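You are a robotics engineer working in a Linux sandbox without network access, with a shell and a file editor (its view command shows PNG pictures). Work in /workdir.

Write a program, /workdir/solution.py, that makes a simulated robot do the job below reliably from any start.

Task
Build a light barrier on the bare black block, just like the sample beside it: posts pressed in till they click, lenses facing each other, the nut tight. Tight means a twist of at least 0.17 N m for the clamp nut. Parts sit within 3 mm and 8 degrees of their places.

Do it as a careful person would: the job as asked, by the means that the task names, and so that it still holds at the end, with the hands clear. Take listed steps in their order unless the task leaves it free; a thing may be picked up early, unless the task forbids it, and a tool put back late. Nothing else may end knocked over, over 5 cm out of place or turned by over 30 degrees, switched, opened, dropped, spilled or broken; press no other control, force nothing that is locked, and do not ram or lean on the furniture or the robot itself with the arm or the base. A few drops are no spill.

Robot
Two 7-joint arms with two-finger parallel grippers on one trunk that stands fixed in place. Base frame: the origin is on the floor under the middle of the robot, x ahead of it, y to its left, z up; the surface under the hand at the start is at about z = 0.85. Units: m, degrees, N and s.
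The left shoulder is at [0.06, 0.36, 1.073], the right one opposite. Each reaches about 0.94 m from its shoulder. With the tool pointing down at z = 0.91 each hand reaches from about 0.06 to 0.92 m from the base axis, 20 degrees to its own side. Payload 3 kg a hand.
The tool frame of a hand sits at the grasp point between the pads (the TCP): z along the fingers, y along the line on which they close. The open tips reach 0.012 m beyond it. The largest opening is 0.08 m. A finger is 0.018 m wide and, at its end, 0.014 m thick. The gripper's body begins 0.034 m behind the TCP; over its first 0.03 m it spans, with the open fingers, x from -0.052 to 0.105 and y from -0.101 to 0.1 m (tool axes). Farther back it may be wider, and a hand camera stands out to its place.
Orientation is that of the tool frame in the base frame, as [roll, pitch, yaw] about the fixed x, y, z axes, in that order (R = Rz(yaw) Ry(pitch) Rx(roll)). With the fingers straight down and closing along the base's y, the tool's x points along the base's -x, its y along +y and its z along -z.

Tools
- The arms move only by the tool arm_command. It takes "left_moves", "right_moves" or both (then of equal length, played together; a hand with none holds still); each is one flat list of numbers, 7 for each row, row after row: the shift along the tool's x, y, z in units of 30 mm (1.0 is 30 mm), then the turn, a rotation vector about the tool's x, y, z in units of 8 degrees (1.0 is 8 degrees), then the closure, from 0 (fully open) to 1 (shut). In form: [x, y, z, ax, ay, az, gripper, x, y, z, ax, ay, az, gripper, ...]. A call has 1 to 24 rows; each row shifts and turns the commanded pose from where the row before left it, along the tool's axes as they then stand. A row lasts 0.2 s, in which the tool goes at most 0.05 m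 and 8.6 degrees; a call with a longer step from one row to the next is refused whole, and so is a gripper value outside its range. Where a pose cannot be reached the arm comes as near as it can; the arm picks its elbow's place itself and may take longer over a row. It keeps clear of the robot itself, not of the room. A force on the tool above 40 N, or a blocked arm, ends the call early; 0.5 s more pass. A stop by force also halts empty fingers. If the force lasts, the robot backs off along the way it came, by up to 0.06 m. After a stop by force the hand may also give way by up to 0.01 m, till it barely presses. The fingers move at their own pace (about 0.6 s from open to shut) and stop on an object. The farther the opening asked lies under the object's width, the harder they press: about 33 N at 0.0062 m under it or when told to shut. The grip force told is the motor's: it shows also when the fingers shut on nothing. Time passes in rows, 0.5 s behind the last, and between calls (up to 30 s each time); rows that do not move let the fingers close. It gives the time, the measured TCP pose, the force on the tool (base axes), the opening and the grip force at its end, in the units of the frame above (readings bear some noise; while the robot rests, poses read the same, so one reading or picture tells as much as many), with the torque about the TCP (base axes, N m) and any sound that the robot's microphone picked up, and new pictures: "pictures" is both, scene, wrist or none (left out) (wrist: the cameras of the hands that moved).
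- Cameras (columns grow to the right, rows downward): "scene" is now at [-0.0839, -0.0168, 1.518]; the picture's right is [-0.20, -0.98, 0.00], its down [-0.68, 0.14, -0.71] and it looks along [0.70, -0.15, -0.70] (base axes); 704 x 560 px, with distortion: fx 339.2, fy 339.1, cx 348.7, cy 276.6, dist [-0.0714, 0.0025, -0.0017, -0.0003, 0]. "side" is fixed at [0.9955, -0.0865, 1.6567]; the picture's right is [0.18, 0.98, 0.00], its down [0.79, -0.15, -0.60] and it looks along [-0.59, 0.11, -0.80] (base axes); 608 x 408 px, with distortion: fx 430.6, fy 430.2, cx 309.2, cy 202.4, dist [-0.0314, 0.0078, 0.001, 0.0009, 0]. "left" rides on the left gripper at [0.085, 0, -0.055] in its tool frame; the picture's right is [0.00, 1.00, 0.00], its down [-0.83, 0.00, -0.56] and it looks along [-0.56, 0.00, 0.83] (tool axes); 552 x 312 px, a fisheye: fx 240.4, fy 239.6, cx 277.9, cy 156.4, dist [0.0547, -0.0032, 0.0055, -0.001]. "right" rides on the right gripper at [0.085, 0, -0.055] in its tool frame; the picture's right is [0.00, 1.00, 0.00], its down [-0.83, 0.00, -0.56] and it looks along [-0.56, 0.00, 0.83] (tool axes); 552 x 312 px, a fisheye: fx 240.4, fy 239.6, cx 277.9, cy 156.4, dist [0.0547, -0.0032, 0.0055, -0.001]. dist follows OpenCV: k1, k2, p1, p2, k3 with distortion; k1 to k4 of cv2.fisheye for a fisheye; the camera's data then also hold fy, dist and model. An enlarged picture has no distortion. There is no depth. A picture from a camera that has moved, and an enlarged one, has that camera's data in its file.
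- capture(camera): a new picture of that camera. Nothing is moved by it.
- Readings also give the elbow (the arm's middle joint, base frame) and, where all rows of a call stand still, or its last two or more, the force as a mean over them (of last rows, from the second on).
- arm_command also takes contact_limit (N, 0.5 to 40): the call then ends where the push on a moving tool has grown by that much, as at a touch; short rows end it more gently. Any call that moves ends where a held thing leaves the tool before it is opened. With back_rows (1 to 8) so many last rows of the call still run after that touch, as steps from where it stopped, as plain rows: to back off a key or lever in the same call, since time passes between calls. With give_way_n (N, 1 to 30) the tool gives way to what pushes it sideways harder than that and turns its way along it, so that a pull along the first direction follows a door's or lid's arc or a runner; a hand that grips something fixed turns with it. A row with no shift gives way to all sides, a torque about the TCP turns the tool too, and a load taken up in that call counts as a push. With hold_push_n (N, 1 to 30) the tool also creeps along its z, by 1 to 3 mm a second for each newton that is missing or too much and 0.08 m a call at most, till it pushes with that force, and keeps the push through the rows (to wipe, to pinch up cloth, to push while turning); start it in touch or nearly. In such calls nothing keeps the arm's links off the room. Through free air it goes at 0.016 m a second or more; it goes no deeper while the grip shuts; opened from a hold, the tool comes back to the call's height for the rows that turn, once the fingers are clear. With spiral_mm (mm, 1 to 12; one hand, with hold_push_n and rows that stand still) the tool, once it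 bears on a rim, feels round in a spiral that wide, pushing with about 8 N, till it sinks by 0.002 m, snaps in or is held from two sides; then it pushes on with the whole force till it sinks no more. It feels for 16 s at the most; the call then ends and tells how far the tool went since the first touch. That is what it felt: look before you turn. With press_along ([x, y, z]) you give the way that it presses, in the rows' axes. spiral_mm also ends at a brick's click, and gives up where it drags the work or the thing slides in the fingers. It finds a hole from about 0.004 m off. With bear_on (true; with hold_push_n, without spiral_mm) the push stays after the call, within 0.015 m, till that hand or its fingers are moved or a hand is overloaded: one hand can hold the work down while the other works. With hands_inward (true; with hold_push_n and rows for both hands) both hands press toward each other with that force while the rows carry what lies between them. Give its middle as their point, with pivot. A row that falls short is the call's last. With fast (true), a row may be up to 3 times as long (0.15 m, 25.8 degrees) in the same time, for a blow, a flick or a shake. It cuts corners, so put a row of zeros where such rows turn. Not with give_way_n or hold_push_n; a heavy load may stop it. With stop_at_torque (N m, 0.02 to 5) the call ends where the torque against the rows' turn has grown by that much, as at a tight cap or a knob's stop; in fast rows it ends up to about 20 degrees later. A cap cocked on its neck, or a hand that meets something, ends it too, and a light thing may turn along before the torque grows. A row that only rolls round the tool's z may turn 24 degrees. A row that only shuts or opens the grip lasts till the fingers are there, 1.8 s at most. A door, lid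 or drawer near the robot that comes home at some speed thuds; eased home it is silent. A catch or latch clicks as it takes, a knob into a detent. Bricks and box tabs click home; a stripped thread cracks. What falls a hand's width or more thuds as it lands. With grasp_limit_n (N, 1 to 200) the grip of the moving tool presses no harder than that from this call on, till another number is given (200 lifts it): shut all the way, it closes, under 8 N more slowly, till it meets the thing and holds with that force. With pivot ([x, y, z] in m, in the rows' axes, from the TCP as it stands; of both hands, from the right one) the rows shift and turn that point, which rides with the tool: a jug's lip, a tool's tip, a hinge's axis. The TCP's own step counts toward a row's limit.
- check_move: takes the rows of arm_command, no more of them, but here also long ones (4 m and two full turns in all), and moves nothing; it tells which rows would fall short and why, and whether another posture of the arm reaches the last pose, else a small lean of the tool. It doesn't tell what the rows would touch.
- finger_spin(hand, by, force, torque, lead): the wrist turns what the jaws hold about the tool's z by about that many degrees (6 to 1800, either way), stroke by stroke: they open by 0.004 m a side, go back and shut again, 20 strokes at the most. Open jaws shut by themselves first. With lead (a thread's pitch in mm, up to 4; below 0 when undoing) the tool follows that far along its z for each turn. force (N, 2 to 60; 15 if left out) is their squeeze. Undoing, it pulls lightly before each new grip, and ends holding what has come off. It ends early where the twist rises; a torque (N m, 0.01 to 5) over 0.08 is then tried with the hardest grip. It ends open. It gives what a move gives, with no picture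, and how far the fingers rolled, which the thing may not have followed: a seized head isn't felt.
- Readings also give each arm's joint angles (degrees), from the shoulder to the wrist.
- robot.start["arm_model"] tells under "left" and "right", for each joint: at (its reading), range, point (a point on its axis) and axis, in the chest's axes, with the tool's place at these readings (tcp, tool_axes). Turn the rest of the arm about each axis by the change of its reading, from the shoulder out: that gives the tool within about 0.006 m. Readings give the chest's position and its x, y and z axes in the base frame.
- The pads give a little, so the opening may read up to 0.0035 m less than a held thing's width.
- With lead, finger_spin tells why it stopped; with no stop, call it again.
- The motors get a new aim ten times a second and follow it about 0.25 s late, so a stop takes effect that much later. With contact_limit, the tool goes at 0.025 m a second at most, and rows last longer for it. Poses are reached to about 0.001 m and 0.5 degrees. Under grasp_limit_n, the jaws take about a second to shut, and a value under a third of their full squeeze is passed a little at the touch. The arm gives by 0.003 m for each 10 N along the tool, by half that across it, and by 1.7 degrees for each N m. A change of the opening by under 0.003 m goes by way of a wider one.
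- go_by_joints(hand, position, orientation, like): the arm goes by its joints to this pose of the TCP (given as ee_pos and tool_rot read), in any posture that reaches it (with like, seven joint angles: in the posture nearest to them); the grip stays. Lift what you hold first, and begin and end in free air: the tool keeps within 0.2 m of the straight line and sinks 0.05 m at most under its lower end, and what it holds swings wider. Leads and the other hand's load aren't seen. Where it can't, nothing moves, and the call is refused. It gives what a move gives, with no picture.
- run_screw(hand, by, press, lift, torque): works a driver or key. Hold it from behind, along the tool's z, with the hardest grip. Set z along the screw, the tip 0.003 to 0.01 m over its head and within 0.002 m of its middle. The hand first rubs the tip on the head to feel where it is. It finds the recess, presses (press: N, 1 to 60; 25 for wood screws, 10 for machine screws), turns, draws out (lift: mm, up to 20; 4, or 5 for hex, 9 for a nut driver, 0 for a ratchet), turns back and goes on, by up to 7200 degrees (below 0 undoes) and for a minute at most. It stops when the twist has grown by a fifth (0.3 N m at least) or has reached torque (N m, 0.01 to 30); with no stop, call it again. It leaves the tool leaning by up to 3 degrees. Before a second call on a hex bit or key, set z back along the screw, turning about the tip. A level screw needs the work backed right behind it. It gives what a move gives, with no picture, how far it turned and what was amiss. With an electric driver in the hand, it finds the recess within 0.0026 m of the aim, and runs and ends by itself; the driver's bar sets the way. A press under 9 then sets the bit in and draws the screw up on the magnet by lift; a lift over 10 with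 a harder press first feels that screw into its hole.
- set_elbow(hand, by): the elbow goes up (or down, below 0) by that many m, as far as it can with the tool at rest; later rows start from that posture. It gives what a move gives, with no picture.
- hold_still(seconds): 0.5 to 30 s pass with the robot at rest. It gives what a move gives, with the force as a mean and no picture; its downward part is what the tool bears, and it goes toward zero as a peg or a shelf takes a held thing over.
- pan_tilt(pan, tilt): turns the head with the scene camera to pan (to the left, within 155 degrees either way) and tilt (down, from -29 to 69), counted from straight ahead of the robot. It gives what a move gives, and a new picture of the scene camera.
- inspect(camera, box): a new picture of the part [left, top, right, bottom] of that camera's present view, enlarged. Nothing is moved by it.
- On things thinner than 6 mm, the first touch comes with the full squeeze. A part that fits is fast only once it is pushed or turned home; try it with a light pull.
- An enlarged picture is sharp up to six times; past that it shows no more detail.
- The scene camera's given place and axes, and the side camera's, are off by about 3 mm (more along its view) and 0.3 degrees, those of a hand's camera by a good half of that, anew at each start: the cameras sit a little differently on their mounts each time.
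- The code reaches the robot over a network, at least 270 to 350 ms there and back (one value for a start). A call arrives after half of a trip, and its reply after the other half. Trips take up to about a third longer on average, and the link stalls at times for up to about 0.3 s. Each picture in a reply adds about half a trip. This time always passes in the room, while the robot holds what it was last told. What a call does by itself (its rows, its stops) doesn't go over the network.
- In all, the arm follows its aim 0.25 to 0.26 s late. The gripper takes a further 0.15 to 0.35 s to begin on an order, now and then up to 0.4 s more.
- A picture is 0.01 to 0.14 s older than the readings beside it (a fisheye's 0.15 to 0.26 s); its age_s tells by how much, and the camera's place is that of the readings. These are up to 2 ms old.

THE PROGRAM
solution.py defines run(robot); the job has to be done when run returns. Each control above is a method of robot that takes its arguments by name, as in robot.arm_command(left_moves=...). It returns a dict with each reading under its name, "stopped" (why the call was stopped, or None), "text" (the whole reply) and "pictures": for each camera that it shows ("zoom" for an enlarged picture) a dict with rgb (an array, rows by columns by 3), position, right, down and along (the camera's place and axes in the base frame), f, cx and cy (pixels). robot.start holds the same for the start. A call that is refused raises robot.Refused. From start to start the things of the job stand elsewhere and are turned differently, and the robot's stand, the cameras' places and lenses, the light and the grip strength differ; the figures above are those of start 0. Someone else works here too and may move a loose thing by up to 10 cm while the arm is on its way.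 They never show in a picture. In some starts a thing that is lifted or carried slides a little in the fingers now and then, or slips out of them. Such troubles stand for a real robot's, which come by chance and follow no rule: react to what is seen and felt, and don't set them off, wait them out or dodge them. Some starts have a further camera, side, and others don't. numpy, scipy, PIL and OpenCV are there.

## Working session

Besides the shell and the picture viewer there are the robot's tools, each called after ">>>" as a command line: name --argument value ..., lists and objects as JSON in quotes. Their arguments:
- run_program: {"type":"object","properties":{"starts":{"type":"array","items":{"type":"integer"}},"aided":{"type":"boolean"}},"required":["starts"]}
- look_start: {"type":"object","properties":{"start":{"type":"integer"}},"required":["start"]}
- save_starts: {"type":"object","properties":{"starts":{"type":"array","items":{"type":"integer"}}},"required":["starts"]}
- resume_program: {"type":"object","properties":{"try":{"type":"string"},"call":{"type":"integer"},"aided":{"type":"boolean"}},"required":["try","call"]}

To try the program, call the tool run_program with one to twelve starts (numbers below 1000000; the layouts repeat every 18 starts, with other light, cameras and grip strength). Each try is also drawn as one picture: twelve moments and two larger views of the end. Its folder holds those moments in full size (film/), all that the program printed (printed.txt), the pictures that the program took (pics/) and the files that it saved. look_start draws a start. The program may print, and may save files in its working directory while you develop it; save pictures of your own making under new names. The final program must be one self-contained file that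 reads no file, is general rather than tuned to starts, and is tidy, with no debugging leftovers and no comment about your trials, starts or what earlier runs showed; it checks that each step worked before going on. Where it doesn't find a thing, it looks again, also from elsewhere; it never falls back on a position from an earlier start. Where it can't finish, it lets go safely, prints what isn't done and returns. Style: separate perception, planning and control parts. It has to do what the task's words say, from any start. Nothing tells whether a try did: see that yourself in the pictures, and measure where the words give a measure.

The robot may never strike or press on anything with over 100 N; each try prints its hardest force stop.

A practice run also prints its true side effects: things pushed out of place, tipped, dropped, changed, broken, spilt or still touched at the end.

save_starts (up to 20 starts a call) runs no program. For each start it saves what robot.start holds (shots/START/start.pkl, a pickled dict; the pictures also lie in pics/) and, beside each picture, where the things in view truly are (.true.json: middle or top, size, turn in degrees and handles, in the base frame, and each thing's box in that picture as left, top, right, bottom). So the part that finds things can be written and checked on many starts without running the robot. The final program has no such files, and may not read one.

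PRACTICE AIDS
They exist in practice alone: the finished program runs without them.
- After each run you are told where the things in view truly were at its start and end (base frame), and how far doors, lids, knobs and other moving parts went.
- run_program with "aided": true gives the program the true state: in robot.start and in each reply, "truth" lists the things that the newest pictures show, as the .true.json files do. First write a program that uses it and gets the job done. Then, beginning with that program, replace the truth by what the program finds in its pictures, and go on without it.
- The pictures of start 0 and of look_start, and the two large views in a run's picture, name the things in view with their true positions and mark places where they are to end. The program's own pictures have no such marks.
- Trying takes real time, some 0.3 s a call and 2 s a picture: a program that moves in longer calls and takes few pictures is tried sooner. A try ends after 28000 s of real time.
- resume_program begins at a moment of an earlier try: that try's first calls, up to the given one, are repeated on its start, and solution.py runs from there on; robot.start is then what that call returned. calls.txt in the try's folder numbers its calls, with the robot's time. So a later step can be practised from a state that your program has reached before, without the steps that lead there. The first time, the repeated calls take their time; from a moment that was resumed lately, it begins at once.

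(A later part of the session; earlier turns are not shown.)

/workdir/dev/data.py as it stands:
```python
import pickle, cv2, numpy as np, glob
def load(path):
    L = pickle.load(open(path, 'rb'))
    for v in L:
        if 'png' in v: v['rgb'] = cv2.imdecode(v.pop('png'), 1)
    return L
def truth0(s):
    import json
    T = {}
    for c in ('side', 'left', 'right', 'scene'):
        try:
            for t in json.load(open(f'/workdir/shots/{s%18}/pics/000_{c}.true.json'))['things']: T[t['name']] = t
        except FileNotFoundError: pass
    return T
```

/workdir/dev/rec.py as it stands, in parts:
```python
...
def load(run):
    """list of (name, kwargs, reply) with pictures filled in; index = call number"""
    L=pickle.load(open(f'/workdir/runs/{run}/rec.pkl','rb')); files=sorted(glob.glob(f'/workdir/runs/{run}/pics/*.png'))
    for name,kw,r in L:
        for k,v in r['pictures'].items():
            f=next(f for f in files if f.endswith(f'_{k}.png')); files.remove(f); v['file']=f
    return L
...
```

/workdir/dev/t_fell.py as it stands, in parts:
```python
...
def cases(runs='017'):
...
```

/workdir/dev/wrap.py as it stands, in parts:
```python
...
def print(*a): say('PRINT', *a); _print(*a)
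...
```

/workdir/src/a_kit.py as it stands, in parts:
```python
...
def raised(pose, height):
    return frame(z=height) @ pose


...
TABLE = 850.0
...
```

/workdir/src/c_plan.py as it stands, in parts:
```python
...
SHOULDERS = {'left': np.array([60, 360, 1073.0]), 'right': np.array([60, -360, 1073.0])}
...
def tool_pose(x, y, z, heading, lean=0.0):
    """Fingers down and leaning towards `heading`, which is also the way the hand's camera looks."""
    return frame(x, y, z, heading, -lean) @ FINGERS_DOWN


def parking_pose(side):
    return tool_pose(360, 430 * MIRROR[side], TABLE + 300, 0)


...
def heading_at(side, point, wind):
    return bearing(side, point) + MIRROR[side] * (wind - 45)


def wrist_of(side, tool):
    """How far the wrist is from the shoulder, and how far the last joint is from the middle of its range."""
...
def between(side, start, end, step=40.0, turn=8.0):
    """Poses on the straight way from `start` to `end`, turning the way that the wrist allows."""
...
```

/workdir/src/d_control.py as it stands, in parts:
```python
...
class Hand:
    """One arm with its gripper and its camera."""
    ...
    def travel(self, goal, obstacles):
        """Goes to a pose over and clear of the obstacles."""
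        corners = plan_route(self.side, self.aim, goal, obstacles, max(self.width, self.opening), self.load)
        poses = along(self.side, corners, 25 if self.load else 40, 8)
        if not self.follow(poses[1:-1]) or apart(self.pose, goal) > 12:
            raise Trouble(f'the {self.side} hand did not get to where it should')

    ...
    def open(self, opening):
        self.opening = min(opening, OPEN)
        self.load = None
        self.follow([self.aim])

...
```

```bash
cd /workdir && cat dev/off.py dev/ev.py dev/rec.py dev/t_plan.py dev/t_fell.py dev/t_loc.py; cat dev/t_post2.py dev/t_post3.py; ls runs
```

```text
import sys,time,glob,re,pickle; sys.path.insert(0,'/workdir/dev')
from rec import load,fill
exec(''.join(open(f'/workdir/src/{n}.py').read() for n in __import__('os').environ.get('SRC','a_kit b_see c_plan d_control e_job').split()))
np.set_printoptions(precision=2,suppress=True,linewidth=200)
TNAME = {AMPLIFIER: 'fibre amplifier', STRAP: 'clamp strap', NUT: 'clamp nut', SENDER: 'sender head', RECEIVER: 'receiver head', POST: 'acrylic post'}
def tool_at(L,i,side):
    while f'{side}_ee_pos' not in L[i][2]: i-=1
    r=L[i][2]; return frame(*1000*np.array(r[f'{side}_ee_pos']),*r[f'{side}_tool_rot'][::-1]), 1000*r[f'{side}_grip_width']
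def shift_of(L,side):
    return (tool_at(L,0,side)[0]@CAMERA_MOUNT-Camera.given_pose(L[0][2]['pictures'][side]))[:3,3]
def pic(L,i,corr=np.eye(4),white=None):
    side=L[i][1]['camera']; d=fill(L[i][2])['pictures']['zoom']
    sh=shift_of(L,side) if side in SHOULDERS else np.zeros(3)
    return Picture(d,frame(*sh)@Camera.given_pose(d)@corr,table_colour(d['rgb']) if white is None else white)
def truth(L,i,name):
    return [t for t in L[i][2].get('truth') or [] if t['name']==name and 'centre' in t]
def tpose(t): return frame(t['centre'][0]*1e3,t['centre'][1]*1e3,850,t['yaw'])
if 'SHOULDERS' not in globals(): SHOULDERS={'left':0,'right':0}; CAMERA_MOUNT=frame(85, 0, -55, yaw=90, roll=-34.235)
import sys,re,glob,numpy as np
for f in sum((sorted(glob.glob(f'runs/{a}*/log.txt'),key=lambda p:int(re.search(r'start(\d+)',p)[1])) for a in sys.argv[1:]),[]):
    out=[]; part=''; last=0
    for l in open(f):
        m=re.match(r'\s*([\d.]+) #(\d+) (.*)',l)
        if not m: continue
        n,l=m[2],m[3]
        if l.startswith('plan_step'):
            w=l.split(); i=w.index('cost'); part=w[i-2][:3] if w[i-2]!='head' else w[1][:3]; last=0
            out.append(f'|{part}{w[i-1][0].upper()}'+(f' l{w[i+3]}' if w[i+3] not in('0','-0') else '')+(' rel' if 'RELAY' in l else ''))
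        elif l.startswith('check_load') and 'true-off [' in l:
            v=np.array(l.split('true-off [')[1].split(']')[0].split(),float); t=int((re.search(r'tilt (\d+)',l) or [0,0])[1])
            if abs(np.linalg.norm(v)+t/2-last)>1.8: out.append(f'#{n} off({np.hypot(*v[:2]):.1f},{v[2]:.1f},t{t})'); last=np.linalg.norm(v)+t/2
        elif 'left the tool' in l: out.append(f'#{n} DROP')
        elif l.startswith('TROUBLE'): out.append(f'#{n} <{l[8:70]}>')
        elif l.startswith('press'): out.append('p'+('S' if 'True' in l else '')+re.search(r'z ([-\d.]+)',l)[1])
        elif 'Traceback' in l: out.append('CRASH')
        elif l.startswith('PRINT') and 'again' not in l: out.append(l[6:60])
    print(f.split('/')[1],' '.join(out))
import sys,pickle,glob,json,cv2,numpy as np
def load(run):
    """list of (name, kwargs, reply) with pictures filled in; index = call number"""
    L=pickle.load(open(f'/workdir/runs/{run}/rec.pkl','rb')); files=sorted(glob.glob(f'/workdir/runs/{run}/pics/*.png'))
    for name,kw,r in L:
        for k,v in r['pictures'].items():
            f=next(f for f in files if f.endswith(f'_{k}.png')); files.remove(f); v['file']=f
    return L
def fill(r):
    for v in r['pictures'].values():
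        if 'rgb' not in v: v['rgb']=cv2.imread(v['file'])[...,::-1].copy()
    return r
if __name__=='__main__':
    L=load(sys.argv[1])
    if sys.argv[2]=='pic':
        from mont import mont
        mont([next(iter(L[int(i)][2]['pictures'].values()))['file'] for i in sys.argv[4:]],'/workdir/pics/a.png',int(sys.argv[3]),1600)
    else:
        for i in range(int(sys.argv[2]),min(int(sys.argv[3])+1,len(L))):
            n,kw,r=L[i]; s=next((k[:-6] for k in kw if k.endswith('_moves')),None)
            if s: print(i,len(kw[s+'_moves'])//7,{k:v for k,v in kw.items() if 'moves' not in k},r['t'],r[s+'_ee_pos'],r[s+'_tool_rot'],r[s+'_ft_force'],r[s+'_grip_width'],r[s+'_joint angles'],[l[:260] for l in r['text'].split('\n') if not l.startswith(('t:','left_','right_','chest','head pan'))])
            else: print(i,n,kw)
from t_see import *
exec(open('src/c_plan.py').read())
def world0(s,rng=None):
    T=truth0(s)
    if 'post holder' not in T: T['post holder']=dict(centre=[.778,-.079],yaw=-45)
    w=World(tpose(T,'barrier block'),tpose(T,'sample barrier'),tpose(T,'post holder'))
    w.design=list(CLAMP)+[(POST,x) for x in POST_SEATS]+list(zip((SENDER,RECEIVER),HEAD_SEATS))
    w.loose={q:tpose(T,NAME[q]) for q in LOOSE_PARTS}
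    c=np.array(T['seat cable plug']['centre'][:2])*1e3; n=np.array([1,1])/2**.5
    g=grid(range(200,950,12),range(-350,350,12),[850]); d=(c-g[:,:2])@n; e=(c-g[:,:2])@[n[0],-n[1]]
    w.bare_table=g[(d>190)&(d<345)&(e<130)]
    hull=cv2.convexHull(np.float32([P[:2,3] for P in [w.block,w.sample,w.holder,*w.loose.values()]]))
    w.bare_table=np.array([p for p,dd in zip(g,d) if dd<345 and cv2.pointPolygonTest(hull,(float(p[0]),float(p[1])),True)>-25])
    for q in LOOSE_PARTS if rng else ():
        old=w.loose.pop(q); O=w.obstacles()
        while True:
            P=frame(*(old[:2,3]+rng.uniform(-70,70,2)),850,rng.uniform(0,360)); d=(c-P[:2,3])@n
            if 180<d<380 and P[0,3]<860 and gaps(O,P,q.box[None]+[[0,0,0],[0,0,100]]).min()>18: break
        w.loose[q]=P
    return w
def sim(s,w):
    side='left'; out=[]; t0=time.time()
    for part,seat in w.design:
        for k in range(3):
            costs={k:0 if k==side else 1.5 for k in SHOULDERS}
            srcs=[w.holder@x for x in w.stocked] if part is POST else [w.loose[part]]
            p=plan_step(part,srcs,w.block@seat,w,costs); nm=part.name[-3:] if 'clamp' in part.name else part.name[:3]
            if p is None: out.append(nm+' NONE'); break
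            side=p.side; G=p.grasp.in_part; lean=np.degrees(np.arccos(-G[2,2])); rel=apart(p.target,w.block@seat)>1
            out.append(f"{nm} {side[0].upper()}{p.cost:.1f}"+(f' l{lean:.0f}' if lean>1 else '')+(' X' if p.grasp.width!=part.size[1] else f' s{G[0,3]:.0f}' if G[0,3] else '')+(' RELAY' if rel else ''))
            if not rel: break
            if part is POST: break
            w.loose[part]=p.target
        if part is POST: del w.stocked[int(p is not None and apart(p.source,w.holder@w.stocked[0])>1)]
        else: del w.loose[part]
        w.mounted.append((part,seat))
    return out,time.time()-t0
if __name__=='__main__':
  if len(sys.argv)==1:
    for s in range(18):
        out,t=sim(s,world0(s)); print(s,' | '.join(out),'%.1fs'%t)
  else:
    rng=np.random.default_rng(1); n=0
    for s in range(int(sys.argv[1])):
        out,t=sim(s,world0(s,rng)); b=[o for o in out if 'NONE' in o or 'RELAY' in o or (' X' in o and 'pos' not in o)]
        if b: print(s,b,'%.0fs'%t,end='; ')
from off import *
def cases(runs='017'):
    out=[]
    for d in sorted(glob.glob(f'/workdir/runs/{runs}_*')):
        run=d.split('/')[-1]; txt=open(d+'/log.txt').read(); L=None
        for m in re.finditer(r'FELL (.*?) (\[.*?\]) (\S+) (\S+) from \[(.*?)\]((?:\n.*VIEW.*)+)',txt):
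            L=L or load(run); CAL,B,S,H=pickle.load(open(d+'/cal.pkl','rb'))
            idx=[int(i) for i in re.findall(r'#(\d+) VIEW',m[6])]; side=L[idx[0]][1]['camera']
            part=next(p for p in TNAME if p.name==m[1])
            out.append(dict(run=run,L=L,idx=idx,part=part,c=np.array(eval(m[2]))*1e3,yaw=float(m[3]),tilt=float(m[4]),side=side,B=B,S=S,H=H,drop=np.array(m[5].split(),float),
                P=[pic(L,i,CAL[side][1],CAL[side][2]) for i in idx]))
    return out
if __name__=='__main__':
    ims=[]
    for c in cases():
        if c['part'] is POST or (c['tilt']==0 and c['part'] is not NUT): continue
        for i,p in zip(c['idx'],c['P']):
            u=p.project(c['c']); r=p.scale(c['c'])*(22 if c['part'] is not AMPLIFIER else 34); im=c['L'][i][2]['pictures']['zoom']['rgb'][...,::-1]
            M=np.array([[1,0,r-u[0]],[0,1,r-u[1]]])*130/r; im=cv2.warpAffine(im,M,(260,260),flags=cv2.INTER_CUBIC)
            cv2.putText(im,f"{c['run'][9:]} t{c['tilt']:.0f}",(3,14),0,0.5,(255,0,255),2); ims.append(im)
    while len(ims)%6: ims.append(ims[0]*0)
    cv2.imwrite('/workdir/pics/a.png',np.vstack([np.hstack(ims[i:i+6]) for i in range(0,len(ims),6)]))
from t_fell import *
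for c in cases():
    part=c['part']
    if part is POST: continue
    taken=[carry(c['S']@s,p.corners) for p,s in CLAMP+tuple(zip(HEADS,HEAD_SEATS)) if p.colour==part.colour or {p,part}=={NUT,AMPLIFIER}]
    S=[find_part(p,part,c['c']+[8,8,0],60,taken,np.zeros((0,3))) for p in c['P']]
    print(c['run'][4:],part.colour,'t%.0f'%c['tilt'],[s is not None for s in S] if None in S else '',end=' ')
    S=[s for s in S if s]
    for sub in list(itertools.combinations(S,2))+[S]:
        t0=time.time(); f=locate_part(sub,part); A=part.look_alikes(f.pose); P=[s.picture for s in sub]
        ev=sorted(round(support_evidence(part,q)+sum(mark_evidence(p,part,q@m,r) for p in P for m,r in part.marks),1) for q in A)[::-1][:2]
        Q=turn_by_marks(P,part,A)
        if Q is None: print('| %.2f ?? %s'%(f.share,ev),end=' ')
        else: print('| %.2f e%.1f t%.0f m%.1f'%(f.share,norm(carry(Q,part.box.mean(0))-c['c']),tilt_of(Q),ev[0]-ev[1]),end=' ')
    print('%.1fs'%(time.time()-t0))
from t_post import *
C=[c for c in cases() if c['part'] is POST]
for k,c in enumerate(C):
    others=[carry(c['H']@s,box_corners((14,18,62))) for s in HOLDER_SEATS] if k%2==0 else [carry(last,box_corners((14,18,62)))]
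    F=[grain(p,hidden_of(c,p,others)) for p in c['P']]
    last=search(c['P'],F,c['c'],20)[0][0]@inv(MID)
    F=[grain(p,hidden_of(c,p,others+[carry(last,box_corners((14,18,62)))])) for p in c['P']]
    poses,s=search(c['P'],F,np.append(c['drop'][:2],870),110); print('%.0f'%s[0],(inv(c['B'])@poses[0])[:3,3].round(),end='; ')
print()
ims=[]
for run in ('016_start2','016_start3','016_start6','016_start1','016_start5'):
    L=load(run); txt=open(f'runs/{run}/log.txt').read(); print(run,[ (m[1],m[2]) for m in re.finditer(r'#(\d+) check_load w1\d\.\d true-off (.*)',txt)])
from t_post import *
def corr_of(txt,L,n,side):
    for m in re.finditer(r'#(\d+) fit_camera_mount \[(.*?)\]',txt):
        if L[int(m[1])][1]['camera']==side: v=np.array(m[2].split(),float); return frame(*v[:3],*v[3:]/10)
ims=[]
for run in ('016_start2','016_start1','016_start5'):
    L=load(run); txt=open(f'runs/{run}/log.txt').read()
    for m in re.finditer(r'#(\d+) check_load w1\d\.\d true-off (.*)',txt):
        n=int(m[1]); side=L[n][1]['camera']; p=pic(L,n,corr_of(txt,L,n,side)); T,w=tool_at(L,n,side)
        t=min(truth(L,n,'acrylic post'),key=lambda t:norm(np.array(t['centre'])*1e3-T[:3,3])); Q=frame(*np.array(t['centre'])*1e3,t['yaw'])@frame(z=-4.5)
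        hid=p.cover([carry(T,corners_of(b)) for b in hand_boxes(w)[:4]+[[0,1.5,0],[0,0,0]]*np.array([1,1,0,0])[:,None,None]-[[0,0,0],[0,1.5,0]]*np.array([0,0,1,1])[:,None,None]])
        F=[grain(p,hid)]; A=inv(T)@Q
        g=grid(np.arange(-4,4.1,1),np.arange(-3,8,1.),np.arange(-30,30.1,1.5))
        poses=T@frames(g[:,[0,0,1]]*[1,0,1],Rotation.from_euler('y',g[:,2:],degrees=True))@A
        s=scorer([p],F,Q[:3,3],0.4,EDG,2)(poses); o=np.argsort(-s)
        s0=scorer([p],F,Q[:3,3],0.4,EDG,2)(Q[None])
        print(run[4:],n,'w%.0f'%w,g[o[0]],'%.0f vs %.0f'%(s[o[0]],s0[0]),end=' | ')
        if run!='016_start5':
            im=L[n][2]['pictures']['zoom']['rgb'][...,::-1].copy(); ims.append(cv2.resize(im,(400,400),interpolation=cv2.INTER_AREA))
    print()
cv2.imwrite('pics/a.png',np.vstack([np.hstack(ims[i:i+4]) for i in (0,12)]))
002_start0
003_start0
004_start0
005_start0
006_start0
007_start0
008_start0
009_start0
010_start0
011_start0
012_start0
013_start1
013_start2
013_start3
013_start4
013_start5
013_start6
014_start1
015_start0
015_start3
016_start1
016_start2
016_start3
016_start4
016_start5
016_start6
016_start7
016_start8
017_start11
017_start12
017_start13
017_start14
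017_start17
017_start9
```

View /workdir/start0/pics/000_scene.png

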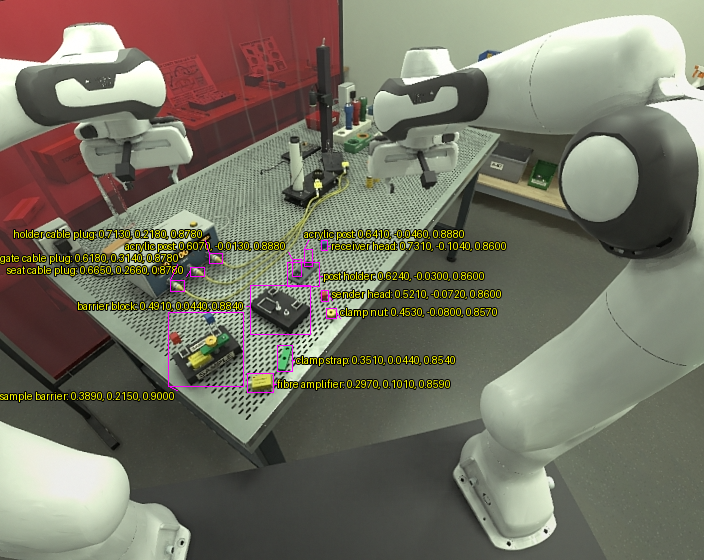

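```bash
cd /workdir && python3 dev/ev.py 016; ls runs/016_start1 | head; sed -n 1,200p runs/016_start1/log.txt | cut -c1-170 | tail -75
```

```text
016_start1 |ampL p28.0 |strR #56 <pick the clamp strap is not where it was> |strR p45.9 |nutR p60.3 |posR pS28.0 |posR pS28.0 |senR p80.3 |recR rel |recR p80.0 The light barrier is built.
016_start2 |ampL #32 DROP #32 <insert the left hand did not get to where it should> |ampL #56 off(0.0,1.7,t3) p30.4 p30.0 |strL #85 <pick the fingers met something on their way to the clamp strap> |strL #98 DROP #98 <insert the left hand did not get to where it should> |strR #121 off(0.3,-0.5,t180) p45.8 |nutR p60.9 |posR #259 off(1.8,-0.1,t0) pS28.4 |posR pS27.8 |senR p80.3 |recR l15 #329 off(1.0,-1.6,t0) p80.1 The light barrier is built.
016_start3 |ampL #34 off(0.9,2.3,t1) p30.3 p30.4 #58 <insert the amplifier does not go into its seat> Not finished: holding.
016_start4 |ampR rel |ampR p28.2 |strR #76 <pick the clamp strap is not where it was> |strR l-35 CRASH
016_start5 |ampL p27.8 |strR p45.9 |nutR #89 off(1.6,0.9,t0) p61.1 |posL pS28.2 |posL pS28.0 |senL p80.2 |recL p80.0 The light barrier is built.
016_start6 |ampL l15 rel #32 off(1.3,6.4,t2) |ampL l-35 #50 off(4.6,18.6,t34) #54 off(1.2,14.3,t20) #61 off(2.5,7.9,t4) p34.6 p33.9 #74 <insert the amplifier does not go into its seat> Not finished: holding.
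016_start7 |ampR p28.3 |strR p45.8 |nutR #91 off(1.8,0.2,t0) p60.9 |posL pS28.2 |posR l15 pS28.1 |senR l-22 rel CRASH
016_start8 |ampL rel |ampL p27.9 |strL p46.0 |nutL p60.8 |posL pS27.8 |posL pS28.1 |senR rel #270 off(3.0,-2.0,t2) |senL #284 <pick the sender head is not where it was> |senL #311 off(2.0,-0.7,t0) p80.0 |recL rel |recL p80.1 The light barrier is built.
calls.txt
film
film.png
log.txt
pics
printed.txt
rec.pkl
solution.py
 359.1 #215 check_load w15.5 true-off [-0.4 -0.4 -0.1] -0.1
 359.1 #215 pick done
 361.6 #217 fit_block [0.2 0.2 0.1] 0.96 n69 err [-0.1  0.1  0. ] 0.3
 361.6 #218 check_load w15.5 true-off [0.  0.4 0. ] -0.4
 367.5 #223 check_load w15.5 true-off [-0.7  0.2  0.3] -0.3
 371.0 #224     {'hold_push_n': 6, 'spiral_mm': 2} stopped in row 5 (right hand): it sank and bears again, or is held from two sides; the commanded pose is now the measur
 371.0 #224 press (6, 2) snap True z 28.0 F [-0.3  0.4 -0.5]
 374.3 #227 insert done
 374.3 #227 mount done
 378.8 #229 fit_holder 0.65 n115 err [0.9 0.1 0. ] -0.0
 378.8 #229 plan_step post right cost 0.9 lean 0 turn -0 at [ 0.  0. 44.] 
 383.6 #231 fit_holder 0.45 n76 err [ 0.5 -0.4  0. ] -0.2
 387.1 #233 fit_holder 0.45 n57 err [ 0.4 -0.7  0. ] 0.3
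 394.4 #240 check_load w15.5 true-off [-0.2 -0.5 -0.5] 0.3 tilt 1
 396.3 #242 check_load w15.5 true-off [ 0.4 -0.4 -0.1] 0.3 tilt 1
 396.3 #242 pick done
 398.9 #244 fit_block [ 0.3 -0.2  0.1] 0.90 n57 err [ 0.2 -0.1  0. ] 0.4
 398.9 #245 check_load w15.5 true-off [-0.5 -0.2  0.4] 0.3 tilt 1
 406.9 #252 check_load w15.5 true-off [ 0.3 -0.3  0.2] 0.3 tilt 1
 410.1 #253     {'hold_push_n': 6, 'spiral_mm': 2} stopped in row 5 (right hand): it sank and bears again, or is held from two sides; the commanded pose is now the measur
 410.1 #253 press (6, 2) snap True z 28.0 F [-0.3  0.3  0.9]
 413.3 #256 insert done
 413.3 #256 mount done
 417.5 #258 fit_part red [-0.   0.1 -0.6] 1.00 err [-0.7  4.8  0. ] 90.4
 417.5 #258 lens_evidence [ 0.  0. -1.  0.]
 422.5 #260 fit_part red [ 0.2 -0.2  2.1] 0.87 err [-0.3  4.8  0. ] 90.1
 422.5 #260 lens_evidence [-1.  0.  0.  1.]
 422.5 #260 plan_step sender head right cost 0.0 lean 0 turn 180 at [ 0.  0. 16.] 
 425.2 #262 fit_part red [-0.3 -0.2  0.2] 0.95 err [ 0.6 -0.2  0. ] 0.2
 427.9 #264 fit_part red [-0.2 -0.2  0. ] 1.00 err [ 0.4 -0.4  0. ] 0.3
 430.9 #267 check_load w15.6 [-0.2 -0.1  0.4 -0.   0.1  0. ] 0.88 true-off [ 0.4 -0.4  0. ] 0.3
 432.7 #269 check_load w15.6 [-0.3 -0.1  0.3 -0.   0.   0. ] 0.90 true-off [-0.6  0.5 -0.3] 0.3
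 432.7 #269 pick done
 435.6 #271 fit_block [-0.2 -0.1 -0. ] 1.00 n70 err [ 0.  -0.3  0. ] 0.3
 435.6 #272 check_load w15.6 [-0.2 -0.1 -0.  -0.   0.1  0.1] 0.87 true-off [ 0.5  0.3 -0.5] 0.5
 443.6 #278 settle left [-1.  -0.6  1. ] 0.3
 443.6 #279 check_load w15.6 [-0.4 -0.1  0.3 -0.   0.1  0.1] 0.88 true-off [-0.1 -0.2  0.5] 0.6
 449.5 #280     {'hold_push_n': 6, 'spiral_mm': 2} stopped in row 5 (right hand): it sank and bears again, or is held from two sides; the commanded pose is now the measur
 449.5 #280 press (6, 2) snap False z 80.3 F [-1.5 -0.9  1.7]
 452.4 #283 fit_part red [-0.1  0.2  0.3 -0. ] 0.95 err [-0.1  0.6 -0. ] -0.4
 452.4 #283 insert done
 452.4 #283 mount done
 457.0 #285 fit_part blue [-0.  -0.  -0.1] 0.97 err [0.1 0.5 0. ] 0.9
 457.0 #285 lens_evidence [ 0.  0. -1.  0.]
 462.2 #287 fit_part blue [ 0.4  0.3 -1.1] 0.83 err [0.6 0.5 0. ] -0.1
 462.2 #287 lens_evidence [ 1.  0.  0. -1.]
 462.2 #287 plan_step receiver head right cost 7.2 lean 0 turn 90 at [ 3.5  0.  16. ] RELAY
 467.5 #289 fit_part blue [-0.4 -0.5  0.3] 1.00 err [0.2 0.1 0. ] 0.2
 470.3 #291 fit_part blue [-0.3 -0.1  0.6] 0.92 err [-0.2  0.   0. ] 0.8
 473.3 #294 check_load w22.5 [-0.5 -0.4 -0.  -0.  -0.  -0. ] 0.95 true-off [-0.3 -0.2  0. ] 0.8
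 475.1 #296 check_load w22.5 [-0.6 -0.4 -0.8 -0.  -0.2  0. ] 0.97 true-off [ 0.6 -0.3 -0.8] 0.8
 475.1 #296 pick done
 477.9 #298 check_load w22.5 [-0.2 -0.2  0.4  0.  -0.  -0. ] 0.92 true-off [ 0.5 -0.1  0. ] 0.6
 480.6 #299     {'contact_limit': 8} stopped in row 5 (right hand): the force on the tool changed by as much as was asked; the commanded pose now lies on the row's line, 
 483.4 #301 set_down done
 488.2 #303 fit_part blue [-0.  -0.1 -1. ] 0.98 err [ 4.6 -3.8  0. ] -91.0
 488.2 #303 lens_evidence [ 0. -1. -1.  0.]
 491.6 #305 fit_part blue [-0.2  0.4  2.2] 0.83 err [0.7 0.  0. ] -0.8
 491.6 #305 lens_evidence [ 1. -1.  0.  0.]
 491.6 #305 plan_step receiver head right cost 0.1 lean 0 turn -0 at [ 0.  0. 16.] 
 497.1 #307 fit_part blue [-0.3  0.5  0.7] 1.00 err [0.3 0.6 0. ] -0.2
 499.8 #309 fit_part blue [-0.  -0.5 -0.1] 0.95 err [0.3 0.1 0. ] -0.3
 501.8 #311 check_load w15.6 [-0.2  0.2  0.  -0.   0.2  0. ] 0.90 true-off [0.2 0.1 0. ] -0.3
 503.6 #313 check_load w15.6 [-0.3  0.1 -0.1 -0.   0.   0.1] 0.87 true-off [-0.3 -0.  -0.7] -0.3
 503.6 #313 pick done
 506.9 #315 fit_block [-0.   0.3 -0.2] 1.00 n44 err [0. 0. 0.] 0.1
 506.9 #316 check_load w15.6 [-0.5 -0.2  0.5 -0.   0.1  0.1] 0.83 true-off [-0.5  0.3  0.4] -0.5
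 514.9 #322 settle left [ 0.5 -0.7  1.1] 0.3
 514.9 #323 check_load w15.6 [-0.2 -0.1  0.3 -0.   0.2  0.1] 0.85 true-off [-0.5  0.7 -0.4] -0.6
 519.7 #324     {'hold_push_n': 6, 'spiral_mm': 2} stopped in row 5 (right hand): it sank and bears again, or is held from two sides; the commanded pose is now the measur
 519.7 #324 press (6, 2) snap False z 80.0 F [0.4 0.6 1.3]
 522.9 #327 fit_part blue [ 0.2 -0.   0.9  0. ] 1.00 err [0.1 0.4 0. ] 0.1
 522.9 #327 insert done
 522.9 #327 mount done
 522.9 #327 PRINT The light barrier is built.
```

View /workdir/runs/016_start1/film.png

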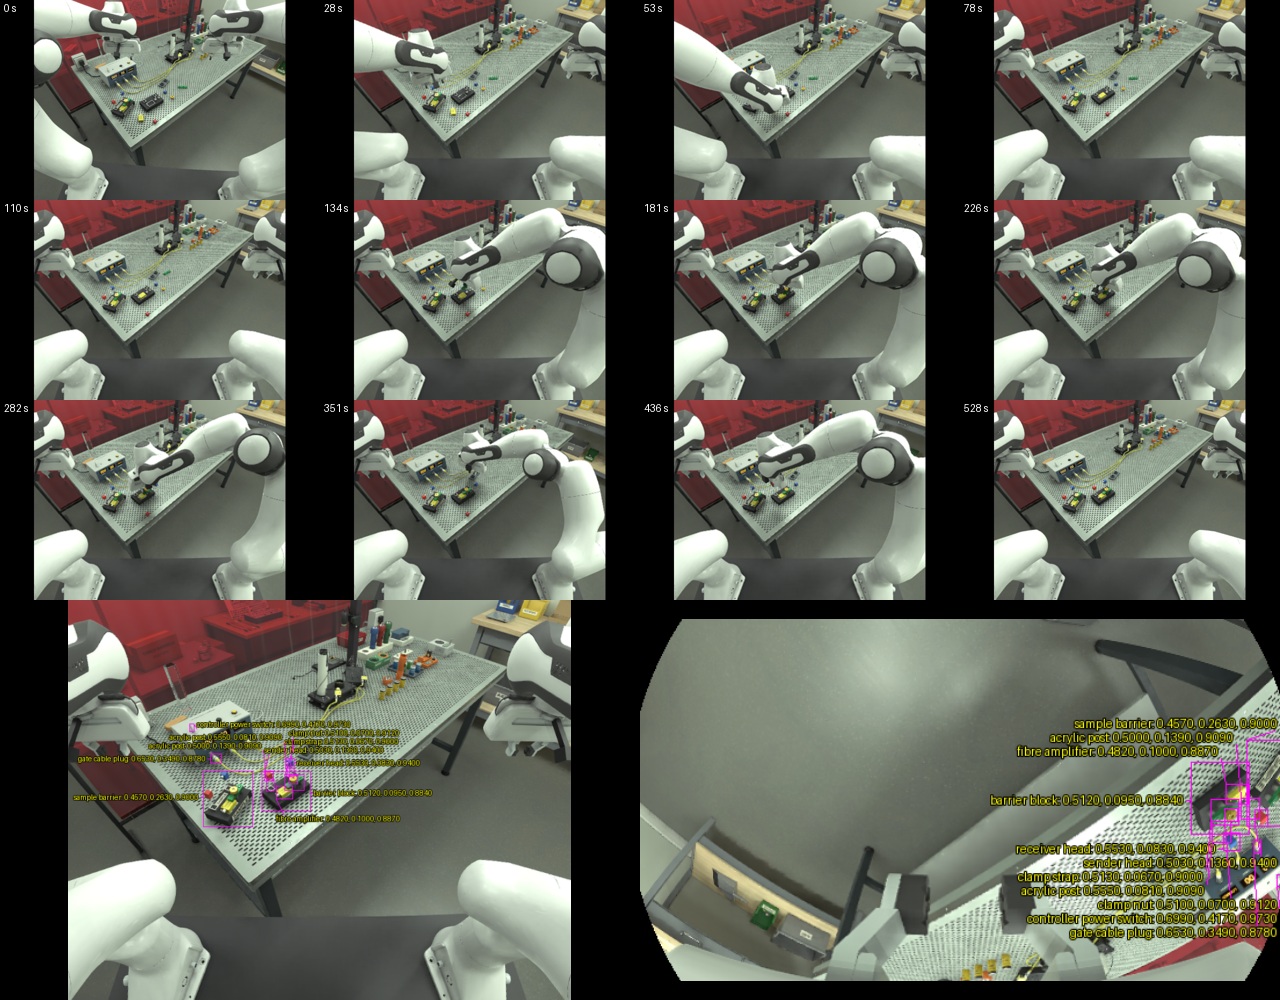

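```bash
cd /workdir && python3 dev/rec.py 016_start1 108 200 | cut -c1-420 | grep -v inspect | tail -32; cat dev/t_see.py | head -14; python3 -c "
import pickle
s=pickle.load(open('shots/0/start.pkl','rb'))
print(s['arm_model']['left'])"
```

```text
166 10 {} 281.9 [0.5094, 0.0704, 0.9232] [179.9, 0.1, 29.0] [0.0, -0.1, 0.5] 0.0332 [3.5, 30.6, 44.1, 109.3, -27.2, 51.1, -147.8] ["right joints allow a turn about the tool's z of: [290.0, -80.0]"]
167 1 {} 283.0 [0.5107, 0.0705, 0.9233] [179.9, 0.1, 28.4] [0.5, -0.1, -0.3] 0.0332 [3.6, 30.6, 43.9, 109.1, -27.0, 51.2, -147.3] ["right joints allow a turn about the tool's z of: [290.0, -80.0]"]
168 1 {} 284.1 [0.5099, 0.0697, 0.9234] [179.9, 0.1, 28.4] [0.1, 0.6, -0.3] 0.0332 [3.4, 30.4, 44.0, 109.5, -27.0, 51.0, -147.3] ["right joints allow a turn about the tool's z of: [290.0, -80.0]"]
169 1 {} 285.1 [0.5098, 0.0697, 0.9233] [179.9, 0.1, 28.4] [1.3, -0.1, -0.1] 0.0332 [3.4, 30.4, 44.0, 109.4, -27.0, 51.1, -147.4] ["right joints allow a turn about the tool's z of: [290.0, -80.0]"]
170 1 {} 286.1 [0.5104, 0.0703, 0.9221] [179.9, 0.1, 28.4] [0.8, -0.3, 0.5] 0.0332 [3.7, 30.7, 43.8, 109.1, -27.1, 51.1, -147.3] ["right joints allow a turn about the tool's z of: [290.0, -80.0]"]
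171 1 {} 287.2 [0.5105, 0.0704, 0.9234] [179.9, 0.1, 28.4] [-0.9, 0.3, 0.6] 0.0332 [3.6, 30.6, 43.9, 109.1, -27.1, 51.2, -147.3] ["right joints allow a turn about the tool's z of: [290.0, -80.0]"]
173 1 {'grasp_limit_n': 8} 289.7 [0.5106, 0.0701, 0.9232] [179.9, 0.1, 28.3] [0.2, -1.6, 0.2] 0.023 [3.6, 30.6, 43.9, 109.1, -27.1, 51.2, -147.3] ["right joints allow a turn about the tool's z of: [290.0, -80.0]"]
174 12 {'stop_at_torque': 0.08} 293.0 [0.5104, 0.0699, 0.9229] [179.9, 0.3, 148.2] [1.8, -2.9, -1.3] 0.023 [39.0, 22.8, 5.0, 110.6, -3.0, 46.6, 77.5] ["right joints allow a turn about the tool's z of: [50.0, -320.0]"]
175 1 {} 294.4 [0.5094, 0.071, 0.9239] [179.9, 0.3, 148.7] [-0.3, 0.6, 0.9] 0.0331 [39.0, 22.7, 5.1, 110.6, -3.0, 46.7, 77.1] ["right joints allow a turn about the tool's z of: [50.0, -320.0]"]
176 10 {} 297.2 [0.5105, 0.07, 0.9238] [179.6, -0.2, 28.9] [0.1, 0.6, 0.1] 0.0331 [3.7, 30.4, 43.8, 109.3, -27.4, 51.0, -147.5] ["right joints allow a turn about the tool's z of: [290.0, -80.0]"]
177 1 {} 298.3 [0.5104, 0.0704, 0.9229] [179.6, -0.2, 28.3] [0.1, 0.4, -0.4] 0.0331 [3.9, 30.4, 43.6, 109.3, -27.3, 50.9, -147.0] ["right joints allow a turn about the tool's z of: [290.0, -80.0]"]
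179 1 {'grasp_limit_n': 8} 300.9 [0.5113, 0.0704, 0.9229] [179.6, -0.2, 28.7] [-1.1, 0.8, 0.4] 0.0233 [3.8, 30.6, 43.7, 109.1, -27.4, 51.0, -147.4] ["right joints allow a turn about the tool's z of: [290.0, -80.0]"]
180 12 {'stop_at_torque': 0.08} 304.5 [0.51, 0.0705, 0.9222] [-179.9, 0.1, 147.9] [-0.9, -0.5, -0.3] 0.0233 [39.2, 22.9, 4.9, 110.5, -2.8, 46.8, 77.7] ["right joints allow a turn about the tool's z of: [50.0, -320.0]", 'stopped in row 12 (right hand): the torque grew by the amount asked; the commanded pose is now the measured one']
181 1 {} 306.0 [0.51, 0.0705, 0.9223] [-179.9, 0.1, 148.0] [-0.4, 0.6, 0.1] 0.0331 [39.2, 22.9, 4.9, 110.5, -2.8, 46.8, 77.6] ["right joints allow a turn about the tool's z of: [50.0, -320.0]"]
182 11 {} 309.1 [0.5104, 0.0713, 0.923] [179.8, 0.1, 29.4] [0.5, 0.3, 0.2] 0.0331 [3.6, 30.8, 44.0, 109.0, -27.4, 51.3, -148.1] ["right joints allow a turn about the tool's z of: [290.0, -80.0]"]
183 1 {} 310.1 [0.5106, 0.0698, 0.9224] [-179.8, -0.1, 28.0] [-0.1, -0.8, 0.8] 0.0331 [3.3, 30.5, 44.0, 109.5, -26.9, 50.6, -147.1] ["right joints allow a turn about the tool's z of: [290.0, -80.0]"]
184 1 {} 311.1 [0.5095, 0.0697, 0.9226] [-179.9, 0.0, 28.6] [0.6, -0.1, -0.3] 0.0331 [3.3, 30.5, 44.1, 109.6, -27.0, 50.7, -147.6] ["right joints allow a turn about the tool's z of: [290.0, -80.0]"]
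185 1 {} 312.2 [0.5094, 0.071, 0.9233] [-179.9, 0.0, 28.6] [-1.0, -0.4, 0.8] 0.0331 [3.4, 30.5, 44.1, 109.4, -27.0, 50.9, -147.6] ["right joints allow a turn about the tool's z of: [290.0, -80.0]"]
186 1 {} 313.2 [0.5107, 0.0706, 0.9235] [-179.9, 0.0, 28.6] [0.3, 0.3, 0.3] 0.0331 [3.4, 30.6, 44.1, 109.2, -27.0, 51.0, -147.6] ["right joints allow a turn about the tool's z of: [290.0, -80.0]"]
187 1 {} 314.2 [0.5108, 0.0695, 0.9224] [-179.9, 0.0, 28.6] [0.2, -0.1, 0.3] 0.0331 [3.3, 30.6, 44.0, 109.4, -27.0, 50.8, -147.7] ["right joints allow a turn about the tool's z of: [290.0, -80.0]"]
188 1 {'grasp_limit_n': 200} 315.6 [0.5107, 0.07, 0.9224] [179.7, 0.2, 28.6] [-0.7, 1.6, -0.4] 0.0227 [3.7, 30.7, 43.9, 109.0, -27.2, 51.4, -147.5] ["right joints allow a turn about the tool's z of: [290.0, -80.0]"]
189 24 {'stop_at_torque': 0.28} 321.2 [0.5104, 0.0698, 0.9224] [180.0, -0.3, 8.9] [-0.4, 1.5, 0.3] 0.0228 [6.3, 29.1, 40.6, 109.8, -24.7, 49.8, -129.3] ["right joints allow a turn about the tool's z of: [270.0, -100.0]", 'stopped in row 12 (right hand): the torque grew by the amount asked; the commanded pose is now the measured one']
190 1 {} 322.6 [0.5104, 0.0698, 0.9224] [180.0, -0.3, 9.0] [0.1, 0.5, 0.0] 0.0328 [6.3, 29.1, 40.6, 109.8, -24.8, 49.8, -129.4] ["right joints allow a turn about the tool's z of: [270.0, -100.0]"]
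191 1 {'grasp_limit_n': 200} 324.1 [0.5104, 0.0699, 0.9224] [180.0, -0.3, 9.1] [1.8, 1.2, -0.2] 0.0227 [6.3, 29.1, 40.6, 109.8, -24.8, 49.8, -129.4] ["right joints allow a turn about the tool's z of: [270.0, -100.0]"]
192 20 {'stop_at_torque': 0.28} 325.4 [0.5105, 0.0699, 0.9224] [180.0, -0.3, 8.5] [0.1, -0.2, 0.7] 0.0228 [6.4, 29.1, 40.5, 109.8, -24.7, 49.8, -128.9] ["right joints allow a turn about the tool's z of: [270.0, -100.0]", 'stopped in row 3 (right hand): the torque grew by the amount asked; the commanded pose is now the measured one']
193 1 {} 326.9 [0.5105, 0.0698, 0.9224] [180.0, -0.3, 8.6] [-0.2, 0.5, 0.1] 0.0329 [6.4, 29.1, 40.5, 109.8, -24.7, 49.8, -129.0] ["right joints allow a turn about the tool's z of: [270.0, -100.0]"]
194 1 {'grasp_limit_n': 200} 328.3 [0.5105, 0.0699, 0.9224] [180.0, -0.3, 8.6] [-1.3, -2.2, 1.6] 0.0228 [6.4, 29.1, 40.5, 109.8, -24.7, 49.8, -129.0] ["right joints allow a turn about the tool's z of: [270.0, -100.0]"]
195 20 {'stop_at_torque': 0.28} 331.1 [0.5105, 0.0699, 0.9224] [-180.0, -0.3, 5.1] [0.2, 1.6, -0.5] 0.0229 [6.9, 28.9, 39.9, 109.8, -24.2, 49.7, -125.7] ["right joints allow a turn about the tool's z of: [260.0, -100.0]", 'stopped in row 5 (right hand): the torque grew by the amount asked; the commanded pose is now the measured one']
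196 1 {} 332.5 [0.5105, 0.0698, 0.9224] [-180.0, -0.3, 5.1] [0.1, 0.2, -0.2] 0.0327 [6.9, 28.9, 39.9, 109.8, -24.3, 49.7, -125.8] ["right joints allow a turn about the tool's z of: [260.0, -100.0]"]
197 1 {'grasp_limit_n': 200} 333.9 [0.5105, 0.0699, 0.9224] [-180.0, -0.3, 5.2] [-2.4, -0.6, 2.4] 0.0227 [6.9, 28.9, 39.9, 109.8, -24.3, 49.7, -125.8] ["right joints allow a turn about the tool's z of: [260.0, -100.0]"]
198 20 {'stop_at_torque': 0.22} 335.2 [0.5104, 0.0699, 0.9224] [-180.0, -0.3, 4.8] [1.1, 2.6, -0.9] 0.0227 [7.0, 28.9, 39.9, 109.8, -24.2, 49.7, -125.5] ["right joints allow a turn about the tool's z of: [260.0, -100.0]", 'stopped in row 3 (right hand): the torque grew by the amount asked; the commanded pose is now the measured one']
199 1 {} 336.9 [0.5104, 0.0699, 0.9224] [-180.0, -0.3, 4.9] [0.2, -0.5, 0.3] 0.0326 [7.0, 28.9, 39.9, 109.8, -24.2, 49.7, -125.6] ["right joints allow a turn about the tool's z of: [260.0, -100.0]"]
import sys, time; sys.path.insert(0,'dev')
from data import *
exec(open('src/a_kit.py').read()+open('src/b_see.py').read())
np.set_printoptions(precision=2,suppress=True,linewidth=200)
NAME={AMPLIFIER:'fibre amplifier',STRAP:'clamp strap',NUT:'clamp nut',SENDER:'sender head',RECEIVER:'receiver head'}
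def tpose(T,n):
    t=T[n]; P=frame(t['centre'][0]*1e3,t['centre'][1]*1e3,850,t['yaw'])
    return P@frame(x={'fibre amplifier':4.5,'sender head':-3.5,'receiver head':-3.5}.get(n,0))
def err(P,Q,per=360):
    return 'None' if P is None else '(%.1f %.1f %.1f)'%(*(P[:2,3]-Q[:2,3]),wrap(yaw_of(P)-yaw_of(Q),per))
def cam(v):
    C=np.eye(4); C[:3,:3]=Rotation.from_matrix(np.stack([v['right'],v['down'],v['along']],1)).as_matrix(); C[:3,3]=v['position']*1e3; return C
def near(P,r): return ((P[0,3]-r,P[0,3]+r),(P[1,3]-r,P[1,3]+r))
M = np.array([[0,1,0],[-.8267,0,-.5626],[-.5626,0,.8267]]).T
{'at': [5.1, 1.93, 4.31, 100.34, -0.15, 77.74, 9.46], 'range': [[-164.0, 164.0], [-99.0, 99.0], [-164.0, 164.0], [6.0, 174.0], [-164.0, 164.0], [-33.0, 179.0], [-209.0, 119.0]], 'point': [[0.06, 0.36, 0.0], [0.06, 0.36, 0.0], [0.0706, 0.3591, 0.3158], [0.1519, 0.3456, 0.3131], [0.5394, 0.2814, 0.3121], [0.5394, 0.2814, 0.3121], [0.6262, 0.267, 0.2051]], 'axis': [[0.0, 0.0, -1.0], [0.0888, 0.996, 0.0], [-0.0335, 0.003, -0.9994], [0.1633, 0.9866, -0.0025], [-0.964, 0.1601, 0.2124], [0.1639, 0.9865, 0.0], [0.0001, 0.0, 1.0]], 'slides': [False, False, False, False, False, False, False], 'tcp': [0.6262, 0.267, 0.1051], 'tool_axes': [[-1.0, -0.0005, 0.0001], [-0.0005, 1.0, 0.0], [-0.0001, 0.0, -1.0]]}
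```

```bash
cd /workdir && cat > dev/ex8.py <<'EOF'

import pickle
def run(robot):
    rng = np.random.default_rng(3); out = []
    hands = {s: Hand(robot, s) for s in SHOULDERS}
    for h in hands.values(): h.travel(parking_pose(h.side), np.zeros((1, 3)))
    for k in range(420):
        side = ('left', 'right')[k % 2]; h = hands[side]
        x, y = rng.uniform(300, 760), rng.uniform(-200, 320)
        lean = rng.choice([-68, -68, -55, -43, -43, 0, 22, 47, 47, 55])
        goal = tool_pose(x, y, TABLE + (20 if lean in (-43, 22) else 70), heading_at(side, np.array([x, y]), rng.uniform(-150, 150)), lean)
        if wrist_of(side, goal)[0] > 740: continue
        top = raised(goal, 70)
        n = 22
        poses = between(side, h.aim, top, 45, 12) + between(side, top, goal, 40)
        if len(poses) > 24: poses = between(side, h.aim, top, 60, 16) + between(side, top, goal, 40)
        rows, aim = [], h.aim
        for pose in poses:
            step = inv(aim) @ pose; aim = pose
            rows += [*step[:3, 3] / 30, *Rotation.from_matrix(step[:3, :3]).as_rotvec(degrees=True) / 8, 0]
        try: r = robot.check_move(**{f'{side}_moves': [round(float(v), 5) for v in rows]})
        except robot.Refused as e: r = {'refused': str(e)}
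        out.append((side, goal, lean, len(poses), r))
    pickle.dump(out, open('out.pkl', 'wb'))
    print(len(out), out[0][-1])
EOF
cat old/src_016/a_kit.py old/src_016/b_see.py old/src_016/c_plan.py old/src_016/d_control.py dev/ex8.py > solution.py && python3 -m py_compile solution.py; rm -rf __pycache__; (cd dev && SRC="a_kit b_see" timeout 500 python3 -c "
from t_fell import *
print([(c['part'].colour,round(c['tilt']),round(c['c'][2]-850)) for c in cases()])")
```

```text
[('clear', 0, 58), ('clear', 0, 30), ('red', 90, 8), ('blue', 0, 10), ('yellow', 0, 9), ('brass', 180, 35), ('clear', 90, 34), ('clear', 90, 8), ('red', 90, 8), ('yellow', 0, 9), ('clear', 0, 30), ('clear', 0, 58), ('red', 90, 8), ('blue', 0, 10), ('yellow', 0, 9), ('clear', 104, 39), ('clear', 90, 6), ('red', 0, 10), ('blue', 180, 10), ('yellow', 90, 13), ('clear', 90, 8), ('clear', 90, 8), ('red', 0, 10), ('blue', 180, 10), ('yellow', 0, 9), ('brass', 0, 7)]
```

>>> run_program --starts '[0]' --aided true

```text
start 0: the program ran to its end; ended at 138 s after 354 calls; force stops 0; side effects: none; picture: runs/018_start0/film.png
truly, at the start (base frame, m): barrier block middle [0.491, 0.044, 0.884], turned -136.0 degrees; sender head middle [0.521, -0.072, 0.86], turned -3.0 degrees; receiver head middle [0.731, -0.104, 0.86], turned 8.0 degrees; fibre amplifier middle [0.297, 0.101, 0.859], turned -91.0 degrees; clamp strap middle [0.351, 0.044, 0.854], turned -20.0 degrees; acrylic post middle [0.607, -0.013, 0.888], turned -45.0 degrees; acrylic post middle [0.641, -0.046, 0.888], turned -45.0 degrees; clamp nut middle [0.453, -0.08, 0.857], turned -53.0 degrees; controller power switch middle [0.664, 0.382, 0.973], turned to 18.0 degrees (shut -18.0, open 18.0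); zero button middle [0.732, 0.308, 0.959], slid to -0.0 (shut 0.0, open 0.003); bulb test button middle [0.778, 0.262, 0.959], slid to -0.0 (shut 0.0, open 0.003); seat cable plug middle [0.665, 0.266, 0.878], turned -45.0 degrees; gate cable plug middle [0.618, 0.314, 0.878], turned -45.0 degrees; holder cable plug middle [0.713, 0.218, 0.878], turned -45.0 degrees; post holder middle [0.624, -0.03, 0.86], turned -45.0 degrees; sample barrier middle [0.389, 0.215, 0.9], turned -58.0 degrees
truly, at the end (base frame, m): barrier block middle [0.491, 0.044, 0.884], turned -136.0 degrees; sender head middle [0.521, -0.072, 0.86], turned -3.0 degrees; receiver head middle [0.731, -0.104, 0.86], turned 8.0 degrees; fibre amplifier middle [0.297, 0.101, 0.859], turned -91.0 degrees; clamp strap middle [0.351, 0.044, 0.854], turned -20.0 degrees; acrylic post middle [0.607, -0.013, 0.888], turned -45.0 degrees; acrylic post middle [0.641, -0.046, 0.888], turned -45.0 degrees; clamp nut middle [0.453, -0.08, 0.857], turned -53.0 degrees; sample barrier middle [0.389, 0.215, 0.9], turned -58.0 degrees; controller power switch middle [0.664, 0.382, 0.973], turned to 18.0 degrees (shut -18.0, open 18.0); gate cable plug middle [0.618, 0.314, 0.878], turned -45.0 degrees; zero button middle [0.732, 0.308, 0.959], slid to -0.0 (shut 0.0, open 0.003); seat cable plug middle [0.665, 0.266, 0.878], turned -45.0 degrees
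truly, parts that move: controller power switch turns from -18 (shut) to 18 (open) degrees: 18 at the start, 18 to 18 on the way, 18 at the end; zero button slides from 0 (shut) to 3 (open) mm: -0 at the start, -0 to -0 on the way, -0 at the end; bulb test button slides from 0 (shut) to 3 (open) mm: -0 at the start, -0 to -0 on the way, -0 at the end
352 {'stopped': None, 'text': 'every row is in reach', 'every row is in reach': '', 'truth': [{'name': 'barrier block', 'centre': [0.491, 0.044, 0.884], 'size': [0.13, 0.08, 0.068], 'yaw': -136.0, 'tilt': 0, 'foot_top_z': [0.85, 0.918]}, {'name': 'sender head', 'centre': [0.521, -0.072, 0.86], 'size': [0.023, 0.016, 0.02], 'yaw': -3.0, 'tilt': 0, 'foot_top_z': [0.85, 0.87]}, {'name': 'receiver head', 'centre': [0.731, -0.104, 0.86], 'size': [0.023, 0.016, 0.02], 'yaw': 8.0, 'tilt': 0, 'foot_top_z': [0.85, 0.87]}, {'name': 'fibre amplifier', 'centre': [0.297, 0.101, 0.859], 'size': [0.049, 0.027, 0.018], 'yaw': -91.0, 'tilt': 0, 'foot_top_z': [0.85, 0.868]}, {'name': 'clamp strap', 'centre': [0.351, 0.044, 0.854], 'size': [0.063, 0.018, 0.009], 'yaw': -20.0, 'tilt': 0, 'foot_top_z': [0.85, 0.859]}, {'name': 'acrylic post', 'centre': [0.607, -0.013, 0.888], 'size': [0.012, 0.016, 0.061], 'yaw': -45.0, 'tilt': 0, 'foot_top_z': [0.858, 0.919]}, {'name': 'acrylic post', 'centre': [0.641, -0.046, 0.888], 'size': [0.012, 0.016, 0.061], 'yaw': -45.0, 'tilt': 0, 'foot_top_z': [0.858, 0.919]}, {'name': 'clamp nut', 'centre': [0.453, -0.08, 0.857], 'size': [0.024, 0.024, 0.015], 'yaw': -53.0, 'tilt': 0, 'foot_top_z': [0.85, 0.865]}, {'name': 'sample barrier', 'centre': [0.389, 0.215, 0.9], 'size': [0.13, 0.08, 0.1], 'yaw': -58.0, 'tilt': 0, 'foot_top_z': [0.85, 0.95]}, {'name': 'controller power switch', 'centre': [0.664, 0.382, 0.973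], 'handles': [[0.665, 0.383, 0.978]], 'moves': 'turns', 'axis': [-0.71, 0.71, 0.0], 'pivot': [0.661, 0.379, 0.96], 'now': 18.0, 'shut_open': [-18.0, 18.0]}, {'name': 'gate cable plug', 'centre': [0.618, 0.314, 0.878], 'size': [0.016, 0.016, 0.054], 'yaw': -45.0, 'tilt': 90, 'foot_top_z': [0.87, 0.886]}, {'name': 'zero button', 'centre': [0.732, 0.308, 0.959], 'handles': [[0.732, 0.308, 0.962]], 'moves': 'slides', 'axis': [0.0, 0.0, -1.0], 'now': -0.0, 'shut_open': [0.0, 0.003]}, {'name': 'seat cable plug', 'centre': [0.665, 0.266, 0.878], 'size': [0.016, 0.016, 0.054], 'yaw': -45.0, 'tilt': 90, 'foot_top_z': [0.87, 0.886]}], 'pictures': {}}
```

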